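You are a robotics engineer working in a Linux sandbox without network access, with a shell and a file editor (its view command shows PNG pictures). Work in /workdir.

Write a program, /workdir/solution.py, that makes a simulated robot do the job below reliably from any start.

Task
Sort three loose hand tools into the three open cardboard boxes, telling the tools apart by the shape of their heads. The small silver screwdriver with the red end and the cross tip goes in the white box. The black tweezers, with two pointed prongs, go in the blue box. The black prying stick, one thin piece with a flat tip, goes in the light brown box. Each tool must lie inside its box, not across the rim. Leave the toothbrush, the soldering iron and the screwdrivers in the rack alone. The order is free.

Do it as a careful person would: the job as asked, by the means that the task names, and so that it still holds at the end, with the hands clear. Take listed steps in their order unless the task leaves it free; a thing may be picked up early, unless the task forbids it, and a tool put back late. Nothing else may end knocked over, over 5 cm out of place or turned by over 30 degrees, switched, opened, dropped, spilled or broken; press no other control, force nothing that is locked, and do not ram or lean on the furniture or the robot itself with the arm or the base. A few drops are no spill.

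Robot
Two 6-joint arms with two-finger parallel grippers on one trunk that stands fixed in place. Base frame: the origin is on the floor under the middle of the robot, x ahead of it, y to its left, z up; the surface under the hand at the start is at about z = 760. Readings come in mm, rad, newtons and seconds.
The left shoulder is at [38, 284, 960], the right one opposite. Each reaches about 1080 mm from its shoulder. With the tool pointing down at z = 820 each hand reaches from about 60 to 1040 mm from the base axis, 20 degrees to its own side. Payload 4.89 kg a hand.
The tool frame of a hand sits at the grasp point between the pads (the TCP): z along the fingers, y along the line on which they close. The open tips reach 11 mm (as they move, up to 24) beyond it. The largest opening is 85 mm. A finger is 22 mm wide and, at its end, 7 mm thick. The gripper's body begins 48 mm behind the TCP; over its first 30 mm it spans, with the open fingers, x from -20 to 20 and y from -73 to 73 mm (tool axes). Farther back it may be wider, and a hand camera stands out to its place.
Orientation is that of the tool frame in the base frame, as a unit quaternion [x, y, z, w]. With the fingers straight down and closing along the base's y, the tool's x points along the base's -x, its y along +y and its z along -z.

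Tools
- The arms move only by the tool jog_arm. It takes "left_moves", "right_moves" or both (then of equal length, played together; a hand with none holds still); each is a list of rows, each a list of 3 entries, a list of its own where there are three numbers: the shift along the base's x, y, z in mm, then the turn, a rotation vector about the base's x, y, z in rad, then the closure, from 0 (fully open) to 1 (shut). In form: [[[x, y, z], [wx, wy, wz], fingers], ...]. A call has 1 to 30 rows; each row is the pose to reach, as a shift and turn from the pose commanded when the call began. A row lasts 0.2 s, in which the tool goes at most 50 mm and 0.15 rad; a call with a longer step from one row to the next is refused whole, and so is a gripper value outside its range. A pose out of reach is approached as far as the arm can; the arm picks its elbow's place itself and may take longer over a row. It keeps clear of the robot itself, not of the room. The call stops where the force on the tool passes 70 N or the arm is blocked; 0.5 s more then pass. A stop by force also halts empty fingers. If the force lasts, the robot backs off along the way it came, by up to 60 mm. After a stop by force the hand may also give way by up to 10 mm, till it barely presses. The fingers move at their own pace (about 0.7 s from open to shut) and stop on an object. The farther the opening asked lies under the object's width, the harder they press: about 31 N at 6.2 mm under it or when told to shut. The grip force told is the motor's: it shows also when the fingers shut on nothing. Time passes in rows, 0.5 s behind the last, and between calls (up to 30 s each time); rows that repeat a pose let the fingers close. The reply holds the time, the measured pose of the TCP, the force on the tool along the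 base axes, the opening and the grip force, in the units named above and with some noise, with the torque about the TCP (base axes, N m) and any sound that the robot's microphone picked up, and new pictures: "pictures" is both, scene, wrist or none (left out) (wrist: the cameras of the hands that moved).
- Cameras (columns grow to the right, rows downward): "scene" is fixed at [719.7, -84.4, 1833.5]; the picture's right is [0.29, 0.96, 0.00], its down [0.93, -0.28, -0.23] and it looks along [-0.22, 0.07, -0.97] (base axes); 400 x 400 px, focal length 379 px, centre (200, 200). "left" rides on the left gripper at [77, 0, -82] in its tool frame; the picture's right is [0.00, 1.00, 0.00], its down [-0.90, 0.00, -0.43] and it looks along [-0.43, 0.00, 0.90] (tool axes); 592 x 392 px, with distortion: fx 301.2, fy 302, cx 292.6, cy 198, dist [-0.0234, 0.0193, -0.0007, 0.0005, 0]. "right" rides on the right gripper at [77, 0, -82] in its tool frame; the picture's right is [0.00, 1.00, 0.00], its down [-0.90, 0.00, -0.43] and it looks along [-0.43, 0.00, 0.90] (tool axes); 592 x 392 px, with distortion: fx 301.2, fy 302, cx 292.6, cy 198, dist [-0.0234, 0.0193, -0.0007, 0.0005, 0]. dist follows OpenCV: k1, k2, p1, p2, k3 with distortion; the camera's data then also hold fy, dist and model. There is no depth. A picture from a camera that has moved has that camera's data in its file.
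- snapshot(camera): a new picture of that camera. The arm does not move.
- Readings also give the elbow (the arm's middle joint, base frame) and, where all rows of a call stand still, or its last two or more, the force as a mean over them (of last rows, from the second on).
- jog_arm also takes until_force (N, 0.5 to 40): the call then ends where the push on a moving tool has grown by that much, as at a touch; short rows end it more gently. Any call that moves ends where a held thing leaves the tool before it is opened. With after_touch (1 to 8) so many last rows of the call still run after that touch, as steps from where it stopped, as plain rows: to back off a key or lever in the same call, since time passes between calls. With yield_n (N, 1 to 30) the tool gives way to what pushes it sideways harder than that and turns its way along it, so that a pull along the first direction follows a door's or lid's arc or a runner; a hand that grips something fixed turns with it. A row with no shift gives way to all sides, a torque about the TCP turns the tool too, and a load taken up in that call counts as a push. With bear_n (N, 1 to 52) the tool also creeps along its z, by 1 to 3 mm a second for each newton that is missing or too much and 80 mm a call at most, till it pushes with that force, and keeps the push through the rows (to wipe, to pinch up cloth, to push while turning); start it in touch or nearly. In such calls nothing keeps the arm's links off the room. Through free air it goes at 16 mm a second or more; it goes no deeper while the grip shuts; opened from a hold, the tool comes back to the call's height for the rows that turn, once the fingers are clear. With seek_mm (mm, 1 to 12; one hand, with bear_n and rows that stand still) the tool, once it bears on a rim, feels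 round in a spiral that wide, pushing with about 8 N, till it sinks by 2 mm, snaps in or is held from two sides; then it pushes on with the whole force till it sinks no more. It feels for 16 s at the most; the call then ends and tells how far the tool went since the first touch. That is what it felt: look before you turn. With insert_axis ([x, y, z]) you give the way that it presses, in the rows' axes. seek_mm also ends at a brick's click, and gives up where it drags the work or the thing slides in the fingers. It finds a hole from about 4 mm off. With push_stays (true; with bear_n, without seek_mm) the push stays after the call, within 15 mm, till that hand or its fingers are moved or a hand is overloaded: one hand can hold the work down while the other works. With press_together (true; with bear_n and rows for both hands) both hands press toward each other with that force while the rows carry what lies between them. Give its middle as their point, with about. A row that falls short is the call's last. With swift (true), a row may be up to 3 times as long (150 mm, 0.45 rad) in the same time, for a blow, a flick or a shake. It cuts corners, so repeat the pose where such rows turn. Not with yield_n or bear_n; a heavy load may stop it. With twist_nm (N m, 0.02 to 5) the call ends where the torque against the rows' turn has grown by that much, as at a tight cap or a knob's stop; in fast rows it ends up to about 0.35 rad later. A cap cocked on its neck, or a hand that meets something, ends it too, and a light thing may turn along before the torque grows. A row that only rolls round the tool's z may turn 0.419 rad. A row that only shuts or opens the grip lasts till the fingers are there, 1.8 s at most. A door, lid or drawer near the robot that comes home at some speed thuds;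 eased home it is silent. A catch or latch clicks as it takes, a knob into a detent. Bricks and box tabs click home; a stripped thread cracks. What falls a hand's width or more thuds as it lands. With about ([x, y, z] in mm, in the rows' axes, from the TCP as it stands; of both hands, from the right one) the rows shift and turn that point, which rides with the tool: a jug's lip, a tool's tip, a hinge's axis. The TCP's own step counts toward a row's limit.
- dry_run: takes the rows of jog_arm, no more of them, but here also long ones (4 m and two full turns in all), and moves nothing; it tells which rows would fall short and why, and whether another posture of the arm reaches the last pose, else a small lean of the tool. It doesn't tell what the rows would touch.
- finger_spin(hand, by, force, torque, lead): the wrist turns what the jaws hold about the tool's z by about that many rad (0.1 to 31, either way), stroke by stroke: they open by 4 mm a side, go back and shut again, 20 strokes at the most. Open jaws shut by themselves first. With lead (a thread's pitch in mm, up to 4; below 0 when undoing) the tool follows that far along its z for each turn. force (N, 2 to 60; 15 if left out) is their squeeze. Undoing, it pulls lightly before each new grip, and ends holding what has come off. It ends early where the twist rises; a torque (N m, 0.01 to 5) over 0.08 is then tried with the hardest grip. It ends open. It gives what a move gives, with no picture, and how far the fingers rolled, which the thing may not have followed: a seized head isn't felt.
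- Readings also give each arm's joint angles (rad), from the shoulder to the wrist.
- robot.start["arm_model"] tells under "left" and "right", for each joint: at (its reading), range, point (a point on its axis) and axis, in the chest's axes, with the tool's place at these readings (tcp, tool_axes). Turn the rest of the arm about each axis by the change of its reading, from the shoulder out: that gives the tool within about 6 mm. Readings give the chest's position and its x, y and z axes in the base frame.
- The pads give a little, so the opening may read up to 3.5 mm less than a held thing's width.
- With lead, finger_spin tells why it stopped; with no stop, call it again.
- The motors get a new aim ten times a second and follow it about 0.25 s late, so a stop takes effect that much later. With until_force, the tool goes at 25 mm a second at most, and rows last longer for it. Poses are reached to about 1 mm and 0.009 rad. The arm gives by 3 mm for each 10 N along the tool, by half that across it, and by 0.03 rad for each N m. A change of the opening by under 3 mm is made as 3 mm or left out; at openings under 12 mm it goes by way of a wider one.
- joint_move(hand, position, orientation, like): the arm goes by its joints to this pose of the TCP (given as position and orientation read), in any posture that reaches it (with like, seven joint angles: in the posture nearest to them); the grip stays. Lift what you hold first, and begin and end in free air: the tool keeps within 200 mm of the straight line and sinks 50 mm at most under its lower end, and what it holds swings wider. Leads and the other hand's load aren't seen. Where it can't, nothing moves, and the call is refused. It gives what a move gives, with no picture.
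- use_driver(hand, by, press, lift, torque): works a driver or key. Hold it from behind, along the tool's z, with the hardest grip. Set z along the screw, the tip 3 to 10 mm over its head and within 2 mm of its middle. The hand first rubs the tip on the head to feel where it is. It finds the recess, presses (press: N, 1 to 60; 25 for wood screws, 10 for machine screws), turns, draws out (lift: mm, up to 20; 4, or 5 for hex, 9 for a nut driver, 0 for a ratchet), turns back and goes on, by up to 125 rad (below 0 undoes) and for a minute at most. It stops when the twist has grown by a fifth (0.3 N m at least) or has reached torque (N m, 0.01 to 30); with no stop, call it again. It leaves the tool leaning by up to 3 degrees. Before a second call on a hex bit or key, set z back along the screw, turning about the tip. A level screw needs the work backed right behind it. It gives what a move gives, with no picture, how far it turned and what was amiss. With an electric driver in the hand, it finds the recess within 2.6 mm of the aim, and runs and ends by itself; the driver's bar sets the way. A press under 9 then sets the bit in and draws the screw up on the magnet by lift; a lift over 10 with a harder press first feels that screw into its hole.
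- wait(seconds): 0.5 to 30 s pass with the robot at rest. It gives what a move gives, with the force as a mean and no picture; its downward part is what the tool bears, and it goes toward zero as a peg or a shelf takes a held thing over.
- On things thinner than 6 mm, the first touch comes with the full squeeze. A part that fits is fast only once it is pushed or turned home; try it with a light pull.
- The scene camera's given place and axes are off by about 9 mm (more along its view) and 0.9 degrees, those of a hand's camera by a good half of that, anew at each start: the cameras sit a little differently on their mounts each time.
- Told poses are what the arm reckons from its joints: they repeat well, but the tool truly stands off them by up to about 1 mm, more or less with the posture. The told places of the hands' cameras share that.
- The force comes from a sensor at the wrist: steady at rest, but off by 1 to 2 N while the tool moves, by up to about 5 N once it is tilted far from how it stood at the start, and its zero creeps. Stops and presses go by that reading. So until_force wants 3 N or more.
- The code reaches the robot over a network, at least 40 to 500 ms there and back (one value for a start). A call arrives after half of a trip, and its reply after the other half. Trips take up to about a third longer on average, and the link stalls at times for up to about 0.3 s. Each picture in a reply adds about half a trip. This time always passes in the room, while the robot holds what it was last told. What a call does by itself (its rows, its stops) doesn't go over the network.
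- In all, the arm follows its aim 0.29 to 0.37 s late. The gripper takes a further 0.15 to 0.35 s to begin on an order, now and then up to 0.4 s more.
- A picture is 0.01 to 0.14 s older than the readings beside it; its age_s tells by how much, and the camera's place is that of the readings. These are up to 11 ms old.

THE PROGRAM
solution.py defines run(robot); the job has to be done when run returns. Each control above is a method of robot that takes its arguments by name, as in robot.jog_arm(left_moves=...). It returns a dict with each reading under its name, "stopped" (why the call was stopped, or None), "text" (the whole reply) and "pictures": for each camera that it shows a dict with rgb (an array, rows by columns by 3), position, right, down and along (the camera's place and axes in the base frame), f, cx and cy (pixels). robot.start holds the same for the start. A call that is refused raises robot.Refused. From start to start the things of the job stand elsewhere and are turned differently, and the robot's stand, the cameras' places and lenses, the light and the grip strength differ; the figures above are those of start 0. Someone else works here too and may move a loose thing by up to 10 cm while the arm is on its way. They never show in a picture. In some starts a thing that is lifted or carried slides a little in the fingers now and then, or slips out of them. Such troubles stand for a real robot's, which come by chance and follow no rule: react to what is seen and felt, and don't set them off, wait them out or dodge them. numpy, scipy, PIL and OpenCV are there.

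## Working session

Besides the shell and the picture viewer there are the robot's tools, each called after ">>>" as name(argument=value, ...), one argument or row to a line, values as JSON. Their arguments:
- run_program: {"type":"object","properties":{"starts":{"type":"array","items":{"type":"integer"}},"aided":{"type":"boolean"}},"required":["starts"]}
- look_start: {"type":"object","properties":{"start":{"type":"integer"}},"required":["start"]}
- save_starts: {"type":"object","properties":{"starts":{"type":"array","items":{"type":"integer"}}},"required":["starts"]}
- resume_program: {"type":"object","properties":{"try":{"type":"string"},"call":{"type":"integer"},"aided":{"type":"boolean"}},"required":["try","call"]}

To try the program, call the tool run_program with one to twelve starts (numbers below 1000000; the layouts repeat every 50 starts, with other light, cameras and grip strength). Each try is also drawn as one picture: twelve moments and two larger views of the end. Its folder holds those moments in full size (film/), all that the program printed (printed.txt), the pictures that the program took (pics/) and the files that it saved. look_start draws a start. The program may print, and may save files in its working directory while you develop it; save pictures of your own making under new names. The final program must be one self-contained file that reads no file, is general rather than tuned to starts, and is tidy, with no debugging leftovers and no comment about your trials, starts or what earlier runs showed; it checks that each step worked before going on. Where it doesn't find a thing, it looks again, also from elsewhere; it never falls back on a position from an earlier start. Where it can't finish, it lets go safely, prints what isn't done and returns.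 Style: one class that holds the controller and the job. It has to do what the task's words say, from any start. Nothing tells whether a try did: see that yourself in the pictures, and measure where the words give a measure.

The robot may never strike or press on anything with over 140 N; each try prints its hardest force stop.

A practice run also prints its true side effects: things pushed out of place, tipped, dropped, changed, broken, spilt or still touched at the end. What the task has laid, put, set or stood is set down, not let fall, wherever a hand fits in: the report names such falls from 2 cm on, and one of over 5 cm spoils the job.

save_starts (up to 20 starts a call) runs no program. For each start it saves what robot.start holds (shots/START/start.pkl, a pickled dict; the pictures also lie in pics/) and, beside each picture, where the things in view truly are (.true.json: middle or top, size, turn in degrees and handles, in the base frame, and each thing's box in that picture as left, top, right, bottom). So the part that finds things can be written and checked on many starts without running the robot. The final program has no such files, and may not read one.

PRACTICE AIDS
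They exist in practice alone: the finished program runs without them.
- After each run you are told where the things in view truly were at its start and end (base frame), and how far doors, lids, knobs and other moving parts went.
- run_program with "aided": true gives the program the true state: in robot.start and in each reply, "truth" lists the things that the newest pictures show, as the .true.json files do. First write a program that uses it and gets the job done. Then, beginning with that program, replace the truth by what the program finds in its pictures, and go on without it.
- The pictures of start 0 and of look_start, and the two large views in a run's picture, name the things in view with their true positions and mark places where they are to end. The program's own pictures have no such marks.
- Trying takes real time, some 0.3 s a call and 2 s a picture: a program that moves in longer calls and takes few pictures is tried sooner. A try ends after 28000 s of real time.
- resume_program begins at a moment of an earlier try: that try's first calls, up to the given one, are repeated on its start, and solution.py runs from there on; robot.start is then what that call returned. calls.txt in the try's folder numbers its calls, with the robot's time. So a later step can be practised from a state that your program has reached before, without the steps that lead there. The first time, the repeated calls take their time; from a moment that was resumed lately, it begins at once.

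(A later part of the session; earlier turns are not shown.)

```bash
cd /workdir && cat dev/build.sh && cat dev/head.py && cat dev/motion.py
```

```text
#!/bin/bash
# build.sh [dbg [extra.py]]
cd /workdir; cat dev/head.py dev/motion.py dev/vision.py dev/job.py > dev/vis.py
if [ -z "$1" ]; then grep -v '\.debug = ' dev/vis.py > solution.py; else cat dev/vis.py dev/dbg.py $2 > solution.py; fi
python3 -m py_compile solution.py && wc -l solution.py
"""Sort a screwdriver, tweezers and a prying stick into three cardboard boxes.

Lengths are in mm, angles in rad, places in the base frame. The hands always point
straight down; a hand's heading is the direction in which its camera looks.
"""
import itertools
from types import SimpleNamespace

import cv2
import numpy as np
from scipy.optimize import least_squares, minimize
from scipy.spatial.transform import Rotation

# The job, in the order in which it is done: each tool and the colour of its box.
JOB = {"screwdriver": "white", "tweezers": "blue", "stick": "brown"}

# Bench and boxes.
BENCH = 760.0
BOX_HALF = np.array([93.5, 48.5])
BOX_HEIGHT, BOX_WALL, BOX_FLOOR = 25.0, 3.0, 4.0

# Colours as (warmth, yellowness), see ToolSorter.colour; the wood sets the white balance.
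WOOD = np.array([0.55, 0.03])
BOX_COLOUR = {"white": np.array([0.02, 0.0]), "blue": np.array([-0.88, 0.04]),
              "brown": np.array([0.73, 0.14])}

# Tools: length, greatest width, and the best place to hold them (from the middle, to the head).
LENGTH = {"screwdriver": 113.0, "tweezers": 132.0, "stick": 141.0}
WIDTH = {"screwdriver": 12.5, "tweezers": 9.0, "stick": 6.0}
HOLD_RANGE = {"screwdriver": (-40, 10), "tweezers": (-44, 20), "stick": (-44, 44)}
HOLD_AT = {"screwdriver": -13.0, "tweezers": 0.0, "stick": 0.0}
CAP_TO_MIDDLE = 53.0
TWEEZER_TIPS = 12.0

# Gripper.
FULL_OPENING = 85.0
TIP_REACH = 24.0
FINGER_HALF_WIDTH, FINGER_THICKNESS = 11.0, 12.0
TOUCH_N = 3.5
MAX_ROWS = 30
FAST, GENTLE, CREEP = 44.0, 25.0, 4.5  # mm per row
TURN_STEP = 0.135
SIDE = {"left": 1.0, "right": -1.0}
POINTING_DOWN = Rotation.from_quat([0.0, 1.0, 0.0, 0.0])

# Heights of the TCP.
SURVEY_Z = BENCH + 320.0
LOOK_Z = BENCH + 175.0
CARRY_Z = BENCH + TIP_REACH + BOX_HEIGHT + 18.0


class ToolSorter:
    """Controller, vision and job."""

    def __init__(self, robot):
        self.robot = robot
        self.reply = robot.start
        self.closure = {hand: 0.0 for hand in SIDE}
        self.mount = {hand: np.zeros(6) for hand in SIDE}
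        self.gains = {hand: np.ones(3, np.float32) for hand in SIDE}
        self.boxes = {}
        self.tools = {}

    # ------------------------------------------------------------------ moving

    def position(self, hand):
        return np.array(self.reply[hand + "_position"])

    def heading(self, hand):
        turn = Rotation.from_quat(self.reply[hand + "_orientation"]) * POINTING_DOWN.inv()
        return turn.as_euler("zyx")[0]

    def opening(self, hand):
        return self.reply[hand + "_gripper_width"]

    def holding(self, hand):
        return self.closure[hand] == 1.0 and self.opening(hand) > 1.2

    def move(self, goals, pace=FAST, rest=0, picture=False, **options):
        """Move hands in straight lines to their (position, heading); False if stopped early."""
        starts = {hand: (self.position(hand), self.heading(hand)) for hand in goals}
        steps = max(max(np.linalg.norm(goal - starts[hand][0]) / pace,
                        abs(heading - starts[hand][1]) / TURN_STEP)
                    for hand, (goal, heading) in goals.items())
        steps = max(int(np.ceil(steps)), 1)
        shares = [(k + 0.5) / steps for k in range(steps)] + [1.0] * (1 + rest)
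        while shares:
            now, shares = shares[:MAX_ROWS], shares[MAX_ROWS:]
            rows = {hand + "_moves": [self.row(hand, starts[hand], goals[hand], share) for share in now]
                    for hand in goals}
            if picture and not shares:
                rows["pictures"] = "wrist"
            self.reply = self.robot.jog_arm(**rows, **options)
            if self.reply["stopped"]:
                return False
        return True

    def row(self, hand, start, goal, share):
        position, heading = (a + share * (np.asarray(b) - a) for a, b in zip(start, goal))
        turn = (Rotation.from_rotvec([0, 0, heading]) * POINTING_DOWN
                * Rotation.from_quat(self.reply[hand + "_orientation"]).inv())
        return [(position - self.position(hand)).tolist(), turn.as_rotvec().tolist(), self.closure[hand]]

    def move_hand(self, hand, place, height, heading, **options):
        return self.move({hand: (np.array([*place, height]), heading)}, **options)

    def move_to_height(self, hand, height, **options):
        return self.move_hand(hand, self.position(hand)[:2], height, self.heading(hand), **options)

    def feel_down(self, hand, place, height, heading, force=TOUCH_N, **options):
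        """Creep toward a pose; True if something was touched on the way."""
        return not self.move_hand(hand, place, height, heading, pace=CREEP, until_force=force, **options)

    def set_fingers(self, hand, opening, rise=0.0):
        self.closure[hand] = float(1 - opening / FULL_OPENING)
        self.move_to_height(hand, self.position(hand)[2] + rise, rest=4)

    def rise(self, hand):
        """Bring an empty hand straight up, clear of everything on the bench."""
        if self.position(hand)[2] < LOOK_Z - 10:
            self.move_to_height(hand, LOOK_Z, pace=GENTLE)

    def park(self, hand):
        place = np.array([560.0, 400.0 * SIDE[hand], SURVEY_Z])
        if np.linalg.norm(self.position(hand) - place) > 10:
            self.rise(hand)
            self.closure[hand] = 0.0
            self.move({hand: (place, 0.0)})

    def camera_view(self, hand):
        """The view of the last reply; where that has no picture, of a new one."""
        if hand not in (self.reply.get("pictures") or {}):
            self.reply = {**self.reply, "pictures": self.robot.snapshot(camera=hand)["pictures"]}
        return self.view(hand, self.reply)

    def look(self, hand, place, height, heading):
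        """Take a picture with an empty, open hand over a place, the other hand out of the way."""
        self.park("right" if hand == "left" else "left")
        self.rise(hand)
        rest = 2 if self.closure[hand] == 0.0 else 4
        self.closure[hand] = 0.0
        self.move_hand(hand, place, height, heading, rest=rest, picture=True)
        return self.camera_view(hand)

    @staticmethod
    def hand_for(*places):
        return "left" if np.mean([place[1] for place in places]) > -100 else "right"
```

```bash
cd /workdir && cat dev/vision.py
```

```text
    # ------------------------------------------------------------------ geometry

    @staticmethod
    def unit(angle):
        return np.array([np.cos(angle), np.sin(angle)])

    @staticmethod
    def fold(angle, near=0.0):
        """The direction of the same line that lies nearest to `near`."""
        return near + (angle - near + np.pi / 2) % np.pi - np.pi / 2

    @staticmethod
    def grid(centre, angle, half_length, half_width, step):
        """Points on the bench: rows run along `angle`, columns across it."""
        along, across = (np.arange(-round(half / step), round(half / step) + 1) * step
                         for half in (half_length, half_width))
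        s, t = np.meshgrid(along, across, indexing="ij")
        cos, sin = np.cos(angle), np.sin(angle)
        return np.dstack([centre[0] + s * cos - t * sin, centre[1] + s * sin + t * cos])

    @staticmethod
    def local(thing, points):
        """Points as (along, across) from the middle of a box or tool."""
        cos, sin = np.cos(thing.angle), np.sin(thing.angle)
        return (points - thing.centre) @ np.array([[cos, -sin], [sin, cos]])

    def turned_maps(self, xy, maps, step_deg):
        """Yield the maps of an upright grid, turned so that rows run along each angle.

        With them comes a function that gives the bench point of a turned pixel.
        """
        rows, cols = xy.shape[:2]
        step = xy[1, 0, 0] - xy[0, 0, 0]
        middle = np.array([cols - 1, rows - 1]) / 2
        for angle in np.radians(np.arange(0, 180, step_deg)):
            cos, sin = np.cos(angle), np.sin(angle)
            size = (int(cols * abs(cos) + rows * sin), int(rows * abs(cos) + cols * sin))
            turn = np.array([[cos, sin], [-sin, cos]])
            warp = np.column_stack([turn, middle - turn @ np.array(size) / 2])
            turned = [cv2.warpAffine(m, warp, size, flags=cv2.INTER_LINEAR | cv2.WARP_INVERSE_MAP)
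                      for m in maps]
            yield angle, turned, lambda r, c, warp=warp: xy[0, 0] + step * (warp @ [c, r, 1])[::-1]

    # ------------------------------------------------------------------ cameras

    def view(self, hand, reply):
        """The hand's picture in this reply, with its corrected camera pose."""
        picture = reply["pictures"][hand]
        view = SimpleNamespace(picture=picture, tcp=np.array(reply[hand + "_position"]),
                               rgb=np.asarray(picture["rgb"], np.float32) * self.gains[hand])
        view.origin, view.axes = self.camera_pose(picture, self.mount[hand])
        view.clear = self.clear_of_fingers(view, reply[hand + "_orientation"],
                                           reply[hand + "_gripper_width"])
        return view

    @staticmethod
    def camera_pose(picture, mount):
        axes = np.column_stack([picture["right"], picture["down"], picture["along"]])
        return (picture["position"] + axes @ mount[:3],
                axes @ Rotation.from_rotvec(mount[3:]).as_matrix())

    @staticmethod
    def project(view, points):
        picture = view.picture
        seen = (points - view.origin) @ view.axes
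        depth = np.maximum(seen[..., 2], 1.0)
        x, y = (np.clip(seen[..., k] / depth, -1.6, 1.6) for k in (0, 1))
        k1, k2, p1, p2, k3 = picture.get("dist", np.zeros(5))
        r2 = x * x + y * y
        radial = 1 + r2 * (k1 + r2 * (k2 + r2 * k3))
        u = x * radial + 2 * p1 * x * y + p2 * (r2 + 2 * x * x)
        v = y * radial + p1 * (r2 + 2 * y * y) + 2 * p2 * x * y
        return np.stack([picture["f"] * u + picture["cx"],
                         picture.get("fy", picture["f"]) * v + picture["cy"]], -1).astype(np.float32)

    def clear_of_fingers(self, view, orientation, opening):
        """Mask of the pixels that the hand's own fingers do not cover."""
        mask = np.zeros(view.rgb.shape[:2], np.uint8)
        mask[2:-2, 2:-2] = 1
        tip = TIP_REACH + 1.5 - 13 * (opening / FULL_OPENING) ** 3
        links = ((13, 10, 0, 42), (14, 18, 22, 55), (19, 29, 48, 70), (21, 46, 64, 95))
        for side, (half_x, thickness, front, back) in itertools.product((-1, 1), links):
            corners = [[x, side * (opening / 2 + y), tip - z] for x in (-half_x, half_x)
                       for y in (-1.5, thickness) for z in (front, back)]
            pixels = self.project(view, view.tcp + Rotation.from_quat(orientation).apply(corners))
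            cv2.fillConvexPoly(mask, cv2.convexHull(pixels.astype(np.int32)), 0)
        return mask

    def sample(self, view, xy, height):
        """Colours of the points xy at this height, and whether each of them is in sight."""
        pixels = self.project(view, np.dstack([xy, np.full(xy.shape[:2], height)]))
        rgb = cv2.remap(view.rgb, pixels, None, cv2.INTER_LINEAR, borderMode=cv2.BORDER_REPLICATE)
        return rgb, cv2.remap(view.clear, pixels, None, cv2.INTER_NEAREST) > 0

    @staticmethod
    def colour(rgb):
        """Warmth (red over blue), yellowness (green over both) and brightness, as logarithms."""
        red, green, blue = np.moveaxis(np.log(rgb + 2), -1, 0)
        return red - blue, green - (red + blue) / 2, np.maximum(np.maximum(red, green), blue)

    def calibrate(self, hand, replies):
        """Find how the camera really sits on its mount, and its white balance.

        The mount is right when the bench's grain falls on the same places from all poses.
        Returns whether enough of the grain agreed.
        """
        self.gains[hand] = np.ones(3, np.float32)
        views = [self.view(hand, reply) for reply in replies]
        xy = self.grid(np.mean([view.tcp[:2] for view in views], 0) + [30, 0], 0, 220, 380, 1.25)
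        scale = np.array([5, 5, 5, 0.01, 0.01, 0.01])
        mount = self.mount[hand]

        def on_bench(view, rays, trial):
            origin, axes = self.camera_pose(view.picture, trial)
            rays = rays @ axes.T
            return origin[:2] + rays[:, :2] * ((BENCH - origin[2]) / rays[:, 2:])

        def gaps(trial):
            return np.vstack([on_bench(a, rays_a, trial) - on_bench(b, rays_b, trial)
                              for a, b, rays_a, rays_b, _ in pairs])

        for reach in (20, 5):
            for view in views:
                view.origin, view.axes = self.camera_pose(view.picture, mount)
            pairs = [(a, b, *self.match_grain(a, b, xy, reach))
                     for a, b in itertools.combinations(views, 2)]
            if len(gaps(mount)) < 40:
                return False
            for softness in (4.0, 1.5, 0.5):
                mount = least_squares(lambda m: np.r_[gaps(m).ravel(), 0.3 * m / scale], mount,
                                      x_scale=scale, loss="cauchy", f_scale=softness).x
        agreed = np.linalg.norm(gaps(mount), axis=1) < 1.2
        if agreed.sum() < 40:
            return False
        warmth, yellowness, _ = self.colour(np.vstack([pair[4] for pair in pairs])[agreed])
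        cast = np.array([np.median(warmth), np.median(yellowness)]) - WOOD
        self.gains[hand] = np.exp([-cast[0] / 2, -cast[1], cast[0] / 2]).astype(np.float32)
        self.mount[hand] = mount
        return True

    def match_grain(self, view_a, view_b, xy, reach, half=16):
        """Patches of the bench found in both views: their rays in each, and their colour."""
        step = xy[1, 0, 0] - xy[0, 0, 0]
        (rgb, clear_a), (rgb_b, clear_b) = (self.sample(v, xy, BENCH) for v in (view_a, view_b))
        a, b = (np.clip(cv2.GaussianBlur(g, (0, 0), 1.3) - cv2.GaussianBlur(g, (0, 0), 6), -0.08, 0.08)
                for g in (np.log(rgb.sum(2) + 20), np.log(rgb_b.sum(2) + 20)))
        usable = cv2.erode((clear_a & clear_b).astype(np.uint8), np.ones((2 * half + 5,) * 2))
        wide = half + reach
        found = []
        for r, c in itertools.product(*(range(wide, size - wide, 12) for size in a.shape)):
            if not usable[r, c]:
                continue
            fit = cv2.matchTemplate(b[r - wide:r + wide + 1, c - wide:c + wide + 1],
                                    a[r - half:r + half + 1, c - half:c + half + 1],
                                    cv2.TM_CCOEFF_NORMED)
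            i, j = np.unravel_index(fit.argmax(), fit.shape)
            if fit[i, j] < 0.6 or min(i, j) == 0 or max(i, j) == 2 * reach:
                continue
            p = fit[i - 1:i + 2, j - 1:j + 2]
            twist = (p[0, 2] + p[2, 0] - p[0, 0] - p[2, 2]) / 4
            bend = np.array([[2 * p[1, 1] - p[0, 1] - p[2, 1], twist],
                             [twist, 2 * p[1, 1] - p[1, 0] - p[1, 2]]])
            weak, strong = np.linalg.eigvalsh(bend)
            if weak > max(0.02, 0.15 * strong):
                slope = np.array([p[2, 1] - p[0, 1], p[1, 2] - p[1, 0]]) / 2
                shift = np.array([i, j]) - reach + np.linalg.solve(bend, slope)
                found.append([*xy[r, c], BENCH, *(xy[r, c] + step * shift), BENCH, *rgb[r, c]])
        found = np.reshape(found, (-1, 9))
        return ((found[:, :3] - view_a.origin) @ view_a.axes,
                (found[:, 3:6] - view_b.origin) @ view_b.axes, found[:, 6:])

    # ------------------------------------------------------------------ seeing boxes

    def box_likeness(self, view, xy, name):
        """+1 where the picture has the box's colour, -1 where it has another, 0 out of sight."""
        rgb, clear = self.sample(view, xy, BENCH + BOX_HEIGHT)
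        warmth, yellowness, brightness = self.colour(cv2.GaussianBlur(rgb, (0, 0), 0.7))
        d_warm, d_yellow = warmth - BOX_COLOUR[name][0], yellowness - BOX_COLOUR[name][1]
        if name == "brown":
            margin = np.minimum.reduce([(d_yellow + 0.1 * d_warm + 0.062) / 0.025,
                                        (0.14 - d_yellow) / 0.04, (0.33 - abs(d_warm - 0.08)) / 0.08])
        elif name == "blue":
            margin = np.minimum((0.62 - abs(d_warm)) / 0.2, (0.2 - abs(d_yellow)) / 0.05)
        else:
            margin = np.minimum.reduce([(0.27 - abs(d_warm)) / 0.1, (0.12 - abs(d_yellow)) / 0.04,
                                        (brightness - 4.1) / 0.2])
        return (np.clip(margin, -1, 1) * clear).astype(np.float32), clear

    def find_box(self, view, name, centre, reach):
        """The box of this colour within `reach` of `centre`, or None."""
        step = 3.0
        xy = self.grid(centre, 0, reach[0] + 110, reach[1] + 110, step)
        likeness, _ = self.box_likeness(view, xy, name)
        inner, outer = (tuple(2 * int(h / step) + 1 for h in BOX_HALF[::-1] + grow) for grow in (0, 16))
        best = (0.12, None, None)
        for angle, (turned,), place in self.turned_maps(xy, [np.maximum(likeness, -0.5)], 5):
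            inside, around = (cv2.boxFilter(turned, -1, size, normalize=False,
                                            borderType=cv2.BORDER_CONSTANT) for size in (inner, outer))
            score = (2 * inside - around) / np.prod(inner)
            r, c = np.unravel_index(score.argmax(), score.shape)
            if score[r, c] > best[0]:
                best = (score[r, c], place(r, c), angle)
        return None if best[1] is None else self.fit_box(view, name, *best[1:])

    def fit_box(self, view, name, centre, angle):
        """Fit the box's outline, as this camera sees it, to the patch of its colour."""
        xy = self.grid(centre, angle, 145, 100, 1.5)
        likeness, clear = self.box_likeness(view, xy, name)
        points, likeness = xy.reshape(-1, 2), likeness.ravel()
        shrink = 1 - BOX_HEIGHT / (view.origin[2] - BENCH)

        def depth_inside(pose):
            along, across = self.unit(pose[2] / 80), self.unit(pose[2] / 80 + np.pi / 2)
            rim = np.array([pose[:2] + i * BOX_HALF[0] * along + j * BOX_HALF[1] * across
                            for i in (-1, 1) for j in (-1, 1)])
            foot = view.origin[:2] + (rim - view.origin[:2]) * shrink
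            hull = cv2.convexHull(np.vstack([rim, foot]).astype(np.float32))[:, 0].astype(float)
            edges = np.roll(hull, -1, 0) - hull
            normals = edges[:, ::-1] * [-1, 1] / (np.linalg.norm(edges, axis=1, keepdims=True) + 1e-9)
            return (normals @ points.T - (normals * hull).sum(1, keepdims=True)).min(0)

        def misfit(pose):
            return -likeness @ np.clip(depth_inside(pose) / 2, -1, 1) + 0.2 * np.abs(pose - start).sum()

        start = np.array([*centre, angle * 80])
        pose = minimize(misfit, start, method="Nelder-Mead",
                        options={"initial_simplex": np.vstack([start, start + 6 * np.eye(3)]),
                                 "xatol": 0.2, "fatol": 2.0}).x
        box = SimpleNamespace(centre=pose[:2], angle=self.fold(pose[2] / 80))
        depth, clear = depth_inside(pose), clear.ravel()
        inside, border = (depth > 2) & clear, (depth > 2) & (depth < 9) & clear
        outside = (depth < -2) & (depth > -9) & clear
        along, across = self.local(box, points[outside]).T
        beyond_end = abs(along) - BOX_HALF[0] > abs(across) - BOX_HALF[1]
        walls_seen = min(beyond_end.sum(), *((~beyond_end & (side * across > 0)).sum() for side in (-1, 1)))
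        box.seen = inside.sum() / (depth > 2).sum()
        if box.seen < 0.35 or walls_seen < 60:
            return None
        fill, edge, spill = ((likeness[zone] > 0).mean() for zone in (inside, border, outside))
        box.score = box.seen * fill * edge * (1 - spill)
        box.debug = (fill, edge, spill)
        return box if fill > 0.78 and edge > 0.7 and spill < 0.25 else None

    # ------------------------------------------------------------------ seeing tools

    def find_tools(self, view, centre, reach):
        """All loose tools within `reach` of `centre`."""
        xy = self.grid(centre, 0, reach[0] + 75, reach[1] + 75, 1.5)
        return self.find_screwdrivers(view, xy) + self.find_black_tools(view, xy)

    def is_red(self, rgb):
        warmth, yellowness, brightness = self.colour(rgb)
        return (yellowness < -0.25) & (warmth > 0.6) & (brightness > 3.9)

    def find_screwdrivers(self, view, xy):
        """Small red caps from which a silver body and a thin dark shaft lead off."""
        step = xy[1, 0, 0] - xy[0, 0, 0]
        rgb, clear = self.sample(view, xy, BENCH + 7)
        red = self.is_red(rgb) & clear
        count, labels, stats, _ = cv2.connectedComponentsWithStats(red.astype(np.uint8))
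        found = []
        for k in range(1, count):
            if 40 < stats[k, cv2.CC_STAT_AREA] * step ** 2 < 320 and stats[k, 2:4].max() * step < 26:
                found.append(self.trace_screwdriver(view, xy[labels == k].mean(0)))
        return [tool for tool in found if tool]

    def trace_screwdriver(self, view, cap):
        angles = np.radians(np.arange(0, 360, 0.5))
        along = np.column_stack([np.cos(angles), np.sin(angles)])[:, None]
        across = along[..., ::-1] * [-1, 1]

        def lines(first, last, offsets):
            spokes = cap + along * np.arange(first, last, 2.0)[:, None]
            rgb, clear = zip(*(self.sample(view, spokes + across * t, BENCH + 7) for t in offsets))
            warmth, _, brightness = self.colour(np.mean(rgb, 0))
            return warmth, brightness, np.all(clear, 0)

        warmth, brightness, clear = lines(10, 68, (-4, -2, 0, 2, 4))
        sides = [lines(10, 68, (t,)) for t in (-10, 10)]
        contrast = np.minimum(*(np.hypot(warmth - w, (brightness - b) / 2) for w, b, _ in sides))
        silver = ((abs(warmth) < 0.33) & (brightness > 3.9) & clear).mean(1)
        body = np.minimum(contrast, 0.5).mean(1)
        _, middle, clear = lines(84, 104, (0,))
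        beside = np.minimum(*(lines(84, 104, (t,))[1] for t in (-3.5, 3.5)))
        shaft = (np.clip(beside - middle, 0, 0.4) * clear).mean(1)
        score = (body + shaft) * (silver > 0.75)
        best = score.argmax()
        if score[best] < 0.3:
            return None
        return SimpleNamespace(kind="screwdriver", angle=angles[best], score=score[best],
                               centre=cap + CAP_TO_MIDDLE * along[best, 0], whole=clear[best].all())

    def paleness(self, rgb):
        """Low on black things; shade on wood or coloured card keeps its colour and stays high."""
        warmth, _, brightness = self.colour(rgb)
        return brightness + np.minimum(abs(warmth), 0.55)

    def find_black_tools(self, view, xy):
        """Straight black bars of a tool's length that are darker than both their sides."""
        step = xy[1, 0, 0] - xy[0, 0, 0]
        rgb, clear = self.sample(view, xy, BENCH + 4)
        pale = self.paleness(cv2.GaussianBlur(rgb, (0, 0), 1.0))
        gap = round(9 / step)
        lines = []
        for angle, (turned, seen), place in self.turned_maps(xy, [pale, clear.astype(np.float32)], 3):
            ridge = np.minimum(np.roll(turned, gap, 1), np.roll(turned, -gap, 1)) - turned
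            score = cv2.blur(np.clip(ridge, -0.1, 0.6) * (seen > 0.99), (1, round(105 / step)),
                             borderType=cv2.BORDER_CONSTANT)
            for _ in range(3):
                r, c = np.unravel_index(score.argmax(), score.shape)
                if score[r, c] > 0.25:
                    lines.append((score[r, c], place(r, c), angle))
                score[max(r - 60, 0):r + 60, max(c - gap, 0):c + gap] = 0
        tried, found = [], []
        for _, centre, angle in sorted(lines, key=lambda line: -line[0]):
            line = SimpleNamespace(centre=centre, angle=angle)
            if len(tried) < 12 and not any(self.same_line(line, other) for other in tried):
                tried.append(line)
                tool = self.trace_black_tool(view, centre, angle)
                if tool and not any(self.same_line(tool, other) for other in found):
                    found.append(tool)
        return found

    def same_line(self, a, b, within=10.0):
        along, across = np.abs(self.local(b, a.centre))
        return along < 50 and across < within and abs(self.fold(a.angle - b.angle)) < 0.25

    def trace_black_tool(self, view, centre, angle):
        """Follow a black bar to its ends and name it by its head: two prongs, or one piece."""
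        step = 0.5
        s, t = np.arange(-220, 221) * step, np.arange(-24, 25) * step
        for _ in range(3):
            rgb, clear = self.sample(view, self.grid(centre, angle, s[-1], t[-1], step), BENCH + 4)
            rgb = cv2.blur(rgb, (1, 5))
            pale = self.paleness(rgb)
            ground = np.minimum(*(np.median(pale[:, side * t > 7.5], 1) for side in (-1, 1)))
            ink = np.maximum(ground[:, None] - pale, 0) * (abs(t) <= 8)
            strength = ink[:, abs(t) <= 6.5].max(1)
            level = np.median(strength[abs(s) < 35])
            inked = (strength > 0.4 * level) & clear[:, abs(t) <= 3].all(1)
            inked = cv2.morphologyEx(inked.astype(np.uint8)[:, None], cv2.MORPH_CLOSE, np.ones((25, 1)))
            runs = cv2.connectedComponents(inked)[1][:, 0]
            rows = np.flatnonzero((runs == runs[len(s) // 2]) & (runs > 0))
            if level < 0.35 or len(rows) * step < 90:
                return None
            weight = np.maximum(ink[rows] - 0.4 * strength[rows, None], 0) + 1e-6
            middle = weight @ t / weight.sum(1)
            trust = np.ones(len(rows))
            for _ in range(4):
                line = np.polyfit(s[rows], middle, 1, w=trust)
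                crooked = np.abs(middle - np.polyval(line, s[rows]))
                trust = 1 / (1 + (crooked / 0.7) ** 2)
            half_way = s[rows].mean()
            centre = (centre + half_way * self.unit(angle)
                      + np.polyval(line, half_way) * self.unit(angle + np.pi / 2))
            angle += np.arctan(line[0])
        length = len(rows) * step
        width = np.median((ink[rows] > 0.5 * strength[rows, None]).sum(1)) * step
        warmth, _, brightness = self.colour(rgb[rows])
        core = np.arange(len(rows)), ink[rows].argmax(1)
        beside = min(np.median(brightness[:, side * t > 7.5]) for side in (-1, 1))
        black = (level > 0.75 and beside - np.median(brightness[core]) > 0.38
                 and abs(np.median(warmth[core])) < 0.5)
        if not (black and length < 165 and 4.2 < width < 13 and np.percentile(crooked, 70) < 1.0):
            return None

        forks = []
        for end in (rows[4:32], rows[-32:-4]):
            profile = np.median(ink[end], 0)
            prongs = min(profile[abs(t - side * 4.75) <= 0.5].max() for side in (-1, 1))
            forks.append((prongs - profile[abs(t) <= 0.5].mean()) / (profile.max() + 1e-6))
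        tool = SimpleNamespace(kind="stick", centre=centre, angle=angle, score=level,
                               whole=clear[max(rows[0] - 8, 0):rows[-1] + 9, abs(t) <= 3].all())
        tool.debug = (length, max(forks), min(forks), width, np.median(warmth[core]), np.median(brightness[core]), beside - np.median(brightness[core]), np.percentile(crooked, 70))
        if max(forks) > -0.35 and abs(forks[0] - forks[1]) > 0.35:
            tool.kind = "tweezers"
            tool.angle += np.pi * (forks[0] > forks[1])
            tool.centre = centre + TWEEZER_TIPS / 2 * self.unit(tool.angle)
        elif length < 128:
            # Tweezers that lie on a flat side hide one prong under the other.
            tool.kind = "tweezers"
            tool.score /= 2
            if level < 1.0 or length < 103:
                return None
        return tool

    def held_offset(self, view, heading, kind):
        """How far the held tool's middle lies ahead of the fingers, or None if not seen."""
        xy = self.grid(view.tcp, heading, 110, 12, 0.5)
        s, t = np.arange(-220, 221) * 0.5, np.arange(-24, 25) * 0.5
        rgb, clear = self.sample(view, xy, view.tcp[2] - TIP_REACH + 6)
            red = self.is_red(rgb)[:, abs(t) <= 4].mean(1) > 0.5
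            if not 8 < red.sum() < 40:
                return None
            cap = np.median(s[red])
            return cap - np.sign(cap) * CAP_TO_MIDDLE
        pale = self.paleness(cv2.blur(rgb, (1, 5)))
        ground = np.minimum(*(np.median(pale[:, side * t > 7.5], 1) for side in (-1, 1)))
        inked = (ground - pale[:, abs(t) <= 4].min(1) > 0.6) & clear[:, abs(t) <= 4].all(1)
        inked = cv2.morphologyEx(inked.astype(np.uint8)[:, None], cv2.MORPH_CLOSE, np.ones((13, 1)))
        runs = cv2.connectedComponents(inked)[1][:, 0]
        label = runs[s == -26][0]
        return s[runs == label].min() + LENGTH[kind] / 2 - 3 if label else None
```

```bash
cd /workdir && cat dev/job.py && cat dev/dbg.py
```

```text
    # ------------------------------------------------------------------ finding things

    def survey(self):
        """Look over the bench from three poses of each hand, and calibrate on these pictures."""
        poses = [(560, 0, SURVEY_Z, 0.0), (600, -50, SURVEY_Z - 80, 0.7), (600, 50, SURVEY_Z - 80, -0.7)]
        middle = {"left": 360.0, "right": -280.0}
        replies = {}
        for shift in (0, 60):
            hands = [hand for hand in SIDE if not self.mount[hand].any()]
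            taken = []
            for x, y, z, heading in poses if hands else []:
                self.move({hand: (np.array([x + shift, middle[hand] + y, z]), heading) for hand in hands},
                          rest=2, picture=True)
                taken.append(self.reply)
            for hand in hands:
                replies[hand] = taken
                self.calibrate(hand, taken)
        boxes, tools = [], []
        for hand in SIDE:
            for reply in replies[hand]:
                view = self.view(hand, reply)
                boxes += [(name, self.find_box(view, name, *self.field(view))) for name in BOX_COLOUR]
                tools += self.find_tools(view, *self.field(view))
        boxes = [(name, box) for name, box in boxes if box and box.seen > 0.75]
        self.boxes = dict(sorted(boxes, key=lambda found: found[1].score))
        self.tools = {tool.kind: tool for tool in sorted(tools, key=self.trust)}

    @staticmethod
    def trust(tool):
        return tool.whole, tool.score

    @staticmethod
    def field(view):
        """Middle and reach of the part of the bench that is searched in a view."""
        if view.tcp[2] > LOOK_Z + 30:
            return view.tcp[:2] + [60, 0], (170, 330)
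        return view.tcp[:2], (110, 110)

    def search_views(self, last_place):
        """Views from high up: round the last known place first, then along the whole bench."""
        spots = [] if last_place is None else [(last_place - [25, 0], turn) for turn in (0.0, 0.8, -0.8)]
        spots += [(np.array([x, y * way]), turn)
                  for x, way, turn in ((540, 1, 0.0), (700, -1, 0.0)) for y in (560, 280, 0, -280, -480)]
        for place, heading in spots:
            yield self.look(self.hand_for(place), place, SURVEY_Z, heading)

    def see_box(self, view, name):
        """The box as this view shows it, at its known place or elsewhere; None if it does not."""
        known = self.boxes.get(name)
        box = known and self.fit_box(view, name, known.centre, known.angle)
        box = box or self.find_box(view, name, *self.field(view))
        if not box:
            return None
        unmoved = known and np.linalg.norm(box.centre - known.centre) < 7 and abs(
            self.fold(box.angle - known.angle)) < 0.07
        if box.seen > 0.75 or (not unmoved and np.linalg.norm(box.centre - view.tcp[:2]) < 130):
            self.boxes[name] = box
        elif not unmoved:
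            return None
        return self.boxes[name]

    def locate_box(self, name):
        known = self.boxes.get(name)
        for view in self.search_views(known and known.centre):
            box = self.find_box(view, name, *self.field(view))
            if box and box.seen > 0.75:
                self.boxes[name] = box
                return True
        self.boxes.pop(name, None)
        return False

    def locate_tool(self, kind):
        """Find a tool and stop over it, in line with it. Returns (hand, view) or None."""
        known = self.tools.get(kind)
        found = known and self.inspect(kind, known)
        if found:
            return found
        for view in self.search_views(known and known.centre):
            guesses = [tool for tool in self.find_tools(view, *self.field(view)) if tool.kind == kind]
            for guess in sorted(guesses, key=self.trust, reverse=True)[:2]:
                found = self.inspect(kind, guess)
                if found:
                    return found
        self.tools.pop(kind, None)
        return None

    def inspect(self, kind, guess):
        """Look at a supposed tool from close by, until the camera stands in line with it."""
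        hand = self.hand_for(guess.centre, self.boxes[JOB[kind]].centre)
        for _ in range(4):
            heading = self.heading_along(hand, guess.angle)
            view = self.look(hand, guess.centre, LOOK_Z, heading)
            tools = sorted(self.find_tools(view, *self.field(view)), key=self.trust)
            self.tools.update({tool.kind: tool for tool in tools if tool.whole and tool.score > 0.95})
            tool = next((tool for tool in tools[::-1] if tool.kind == kind), None)
            if not tool:
                return None
            self.tools[kind] = tool
            along, across = np.abs(self.local(tool, view.tcp[:2]))
            if tool.whole and along < 20 and across < 8 and abs(self.fold(tool.angle - heading)) < 0.1:
                return hand, view
            guess = tool
        return None

    def heading_along(self, hand, angle):
        """A heading along this line that keeps the camera on the robot's side of the hand."""
        heading = self.fold(angle, self.heading(hand))
        return heading if abs(heading) < 1.68 else self.fold(angle)

    def lies_inside(self, tool, box):
        ends = tool.centre + np.outer([-1, 1], self.unit(tool.angle)) * LENGTH[tool.kind] / 2
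        return (np.abs(self.local(box, ends)) < BOX_HALF - BOX_WALL - 2).all()

    # ------------------------------------------------------------------ picking

    def obstacles(self, tool):
        """Points on the box walls and on the other tools, in the tool's frame, and their radii."""
        points, radii = [np.empty((0, 2))], [[]]
        for box in self.boxes.values():
            area = self.grid(box.centre, box.angle, *(BOX_HALF - BOX_WALL / 2), 1.0)
            points.append(np.vstack([area[0], area[-1], area[:, 0], area[:, -1]]))
            radii.append([BOX_WALL / 2] * len(points[-1]))
        for other in self.tools.values():
            if other.kind != tool.kind and not self.same_line(other, tool, 4.0):
                points.append(self.grid(other.centre, other.angle, LENGTH[other.kind] / 2, 0, 1.0)[:, 0])
                radii.append([0.0] * len(points[-1]))
        return self.local(tool, np.vstack(points)), np.concatenate(radii)

    def plan_grasp(self, tool):
        """Where along the tool the fingers have most room, and how wide they may open there."""
        points, radii = self.obstacles(tool)
        plans = []
        for along in np.arange(*HOLD_RANGE[tool.kind], 2.0):
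            near = abs(points[:, 0] - along) < FINGER_HALF_WIDTH + 4
            room = np.array([np.min(abs(points[:, 1]) - radii, initial=60.0,
                                    where=near & (side * points[:, 1] >= 0)) for side in (-1, 1)])
            spare = room - WIDTH[tool.kind] / 2 - FINGER_THICKNESS
            gaps = np.clip(spare * 0.6, 1.5, 8.0)
            place = (tool.centre + along * self.unit(tool.angle)
                     + (gaps[1] - gaps[0]) / 2 * self.unit(tool.angle + np.pi / 2))
            plans.append(SimpleNamespace(
                place=place, along=along, spare=spare.min(), free_side=np.sign(room[1] - room[0]),
                opening=max(WIDTH[tool.kind] + gaps.sum(), 13.0),
                merit=min(spare.min(), 11) - 0.1 * abs(along - HOLD_AT[tool.kind])))
        return max(plans, key=lambda plan: plan.merit)

    def floor_under(self, place):
        in_box = any((abs(self.local(box, place)) < BOX_HALF).all() for box in self.boxes.values())
        return BENCH + BOX_FLOOR * in_box

    def pick(self, hand, kind):
        """Take the tool that the hand stands over. Returns the grasp, or None if it failed."""
        tool = self.tools[kind]
        grasp = self.plan_grasp(tool)
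        if grasp.spare < 2:
            self.draw_clear(hand, tool, grasp)
            return None
        heading = self.fold(tool.angle, self.heading(hand))
        self.closure[hand] = float(1 - max(grasp.opening, 30) / FULL_OPENING)
        if self.feel_down(hand, tool.centre, CARRY_Z + 5, heading, rest=1, picture=True):
            return None
        view = self.camera_view(hand)
        again = [seen for seen in self.find_tools(view, view.tcp[:2], (15, 15))
                 if self.same_line(seen, tool, 7.0) and abs(self.local(tool, seen.centre)[0]) < 16
                 and (seen.kind == "screwdriver") == (kind == "screwdriver")]
        if not again:
            return None
        tool.centre = tool.centre + self.local(tool, again[0].centre)[1] * self.unit(tool.angle + np.pi / 2)
        tool.angle = self.fold(again[0].angle, tool.angle)
        grasp = self.plan_grasp(tool)
        grasp.heading = self.fold(tool.angle, heading)
        self.closure[hand] = float(1 - grasp.opening / FULL_OPENING)
        self.move_hand(hand, grasp.place, CARRY_Z, grasp.heading, pace=CREEP, rest=1)

        bottom = self.floor_under(grasp.place) + TIP_REACH
        self.feel_down(hand, grasp.place, bottom - 5, grasp.heading)
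        if self.position(hand)[2] > bottom + 3.5:
            return None
        self.move_to_height(hand, self.position(hand)[2] + 0.8)
        self.set_fingers(hand, 0.0)
        if not self.holding(hand) or self.opening(hand) > WIDTH[kind] + 4:
            self.set_fingers(hand, grasp.opening)
            return None
        self.move_to_height(hand, CARRY_Z, pace=12.0)
        grasp.offset = -grasp.along * np.cos(tool.angle - grasp.heading)
        return grasp if self.holding(hand) else None

    def draw_clear(self, hand, tool, grasp):
        """Draw a tool away from a wall with the shut finger tips, so that a finger fits between."""
        away = grasp.free_side * self.unit(tool.angle + np.pi / 2)
        heading = self.fold(tool.angle + np.pi / 2)
        place = (tool.centre + HOLD_AT[tool.kind] * self.unit(tool.angle)
                 + (FINGER_HALF_WIDTH - WIDTH[tool.kind] / 2 + 2) * away)
        self.closure[hand] = 1.0
        self.move_hand(hand, place, LOOK_Z, heading)
        self.feel_down(hand, place, BENCH + TIP_REACH, heading)
        height = self.position(hand)[2]
        if height < self.floor_under(place) + TIP_REACH + 16:
            self.move_hand(hand, place + 24 * away, height, heading, pace=3.0, bear_n=2.5)

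    # ------------------------------------------------------------------ placing

    def carry(self, hand, kind, goal, heading):
        """Carry the tool low, along the row of boxes, where nothing tall stands. False if lost."""
        here = self.position(hand)[:2]
        legs = [(goal, heading)]
        if np.linalg.norm(goal - here) > 40 or abs(heading - self.heading(hand)) > 0.2:
            lane = np.median([box.centre[0] for box in self.boxes.values()])
            legs = ([([lane, here[1]], self.heading(hand))] * int(here[0] > lane + 8)
                    + [([lane, goal[1]], heading)] * int(goal[0] > lane + 8) + legs)
        for k, (place, turn) in enumerate(legs, 1):
            last = k == len(legs)
            before = self.position(hand)[:2]
            arrived = self.move_hand(hand, place, CARRY_Z, turn, pace=GENTLE, rest=int(last), picture=last)
            way = self.position(hand)[:2] - before
            behind = way * min(0.5, 40 / (np.linalg.norm(way) + 1e-6)) * (not self.holding(hand))
            self.tools[kind] = SimpleNamespace(kind=kind, centre=before + way - behind,
                                               angle=self.heading(hand))
            if not (arrived and self.holding(hand)):
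                return False
        return True

    def deliver(self, hand, kind, grasp):
        """Lay the held tool in the middle of its box, wherever that stands by now."""
        name = JOB[kind]
        for _ in range(5):
            aim = self.boxes[name]
            heading = self.heading_along(hand, aim.angle)
            if not self.carry(hand, kind, aim.centre - 25 * self.unit(heading), heading):
                return
            view = self.camera_view(hand)
            box = self.see_box(view, name)
            if not box:
                break
            if np.linalg.norm(box.centre - aim.centre) > 15 or abs(self.fold(box.angle - heading)) > 0.15:
                continue
            offset = self.held_offset(view, heading, kind)
            heading = self.fold(box.angle, heading)
            place = box.centre - (grasp.offset if offset is None else offset) * self.unit(heading)
            if not self.carry(hand, kind, place, heading):
                return
            self.feel_down(hand, place, BENCH + TIP_REACH - 2, heading, picture=True)
            if not self.holding(hand) or self.over_box(self.camera_view(hand), name):
                self.let_go(hand)
                self.tools[kind].centre = box.centre
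                return
            self.move_to_height(hand, CARRY_Z, pace=12.0)
        if self.carry(hand, kind, grasp.place, grasp.heading):
            self.let_go(hand)
            self.locate_box(name)

    def over_box(self, view, name):
        """Whether the box still lies round the lowered tool."""
        box = self.boxes[name]
        likeness, clear = self.box_likeness(view, self.grid(box.centre, box.angle, 85, 42, 2.0), name)
        return (likeness[clear] > 0).mean() > 0.7

    def let_go(self, hand):
        """Lower what the hand holds until it rests, and open the fingers a little."""
        if self.holding(hand):
            place = self.position(hand)[:2]
            bottom = self.floor_under(place) + TIP_REACH
            for force in (TOUCH_N, 2 * TOUCH_N):
                if self.position(hand)[2] > bottom + 4:
                    self.feel_down(hand, place, bottom - 4, self.heading(hand), force)
            self.set_fingers(hand, max(self.opening(hand) + 10, 20), rise=0.8)

    # ------------------------------------------------------------------ the job

    def sort(self, kind, attempts=10):
        """Get one tool into its box. Returns how often it was handled, or None if it is not in."""
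        name = JOB[kind]
        for handled in range(attempts + 1):
            found = (name in self.boxes or self.locate_box(name)) and self.locate_tool(kind)
            if not found:
                return None
            hand, view = found
            tool = self.tools[kind]
            seen = {colour: self.see_box(view, colour) for colour, box in list(self.boxes.items())
                    if np.linalg.norm(box.centre - tool.centre) < 190}
            if seen.get(name) and self.lies_inside(tool, seen[name]):
                return handled
            grasp = self.pick(hand, kind) if handled < attempts else None
            if grasp:
                self.deliver(hand, kind, grasp)
                self.let_go(hand)
        return None

    def run(self):
        """Sort all tools, and go round again until a round finds each one lying in its box."""
        results = dict.fromkeys(JOB)
        try:
            self.survey()
            for _ in range(3):
                for kind in JOB:
                    results[kind] = None
                    results[kind] = self.sort(kind)
                if all(handled == 0 for handled in results.values()):
                    break
        except self.robot.Refused as refusal:
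            print("The robot refused a move:", refusal)
        for hand in SIDE:
            self.let_go(hand)
            self.park(hand)
        for kind, name in JOB.items():
            done = results[kind] is not None
            print(f"{'Done' if done else 'NOT DONE'}: the {kind} in the {name} box")


def run(robot):
    ToolSorter(robot).run()


# ---- practice-only logging wrapper
import pickle, functools, traceback
_F=None; _LOG=[]; _T={}
_NM={'screwdriver':'cross screwdriver','tweezers':'tweezers','stick':'nylon spudger','white':'display box','blue':'back glass box','brown':'glass guard box'}
def _fmt(x):
    if isinstance(x,SimpleNamespace):
        if hasattr(x,'rgb'): return 'view'
        return '<'+' '.join(f'{k}={_fmt(v)}' for k,v in vars(x).items())+'>'
    if isinstance(x,(np.ndarray,list,tuple)): return '['+','.join(_fmt(v) for v in x)+']'
    if isinstance(x,(float,np.floating)): return f'{x:.1f}' if abs(x)>9 else f'{x:.2f}'
    return str(x)
def _p(*a): print(*a,file=_F,flush=True)
class _Rec:
    def __init__(s,r): s.r=r; s.start=r.start; s.Refused=r.Refused; s.note(r.start,'start')
    def note(s,L,tag):
        _LOG.append(dict(L,tag=tag))
        for t in L.get('truth',[]): _T[t['name']]=t
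    def snapshot(s,**k): L=s.r.snapshot(**k); _p('   snapshot'); return L
    def jog_arm(s,**k):
        L=s.r.jog_arm(**k); import sys
        f=sys._getframe(1); names=[]
        while f: names.append(f.f_code.co_name); f=f.f_back
        tag=next((n for n in names[1:] if n not in('move','move_hand','move_to_height','feel_down','w','look')),'')
        s.note(L,tag); h='left' if 'left_moves' in k else 'right'
        _p(f'  #{len(_LOG)-1}',tag,h,L['t'],L[h+'_position'],'w',L[h+'_gripper_width'],'pic' if L.get('pictures') else '',(L['stopped'] or '')[18:70],*[x for x in L['text'].split('\n') if x.startswith('heard')])
        if L['stopped'] and 'left the tool' in L['stopped']: print('slip',tag,L['t'],L[h+'_position'])
        if L.get('truth') and L.get('pictures') and tag!='survey':
            for n in list(_NM.values())[:3]:
                t=_T.get(n)
                if t and np.linalg.norm(np.subtract(t['centre'],L[h+'_position'])[:2])<110: _p('       truth',n,t['centre'],t['yaw'],t['tilt'],t['foot_top_z'])
        return L
def _wrap(n):
    f=getattr(ToolSorter,n)
    def w(self,*a,**k):
        r=f(self,*a,**k); _p(' ',n,_fmt([x for x in a if not isinstance(x,(list,SimpleNamespace))]),'->',_fmt(r))
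        if n=='survey':
            for d in (self.boxes,self.tools,self.mount):
                for kk,v in d.items(): _p('    ',kk,_fmt(v))
        if n=='sort': print('sort',a[0],r,end='; ')
        if n in('draw_clear','locate_box'): print(n,end='; ')
        return r
    setattr(ToolSorter,n,w)
for _n in('survey','calibrate','sort','pick','plan_grasp','see_box','held_offset','over_box','find_tools','draw_clear','locate_box'): _wrap(_n)
def run(robot):
    global _F
    _F=open('trace.txt','w'); _LOG.clear(); _T.clear()
    try: _main(_Rec(robot))
    finally: pickle.dump(_LOG,open('log.pkl','wb'))
def _main(robot): ToolSorter(robot).run()
```

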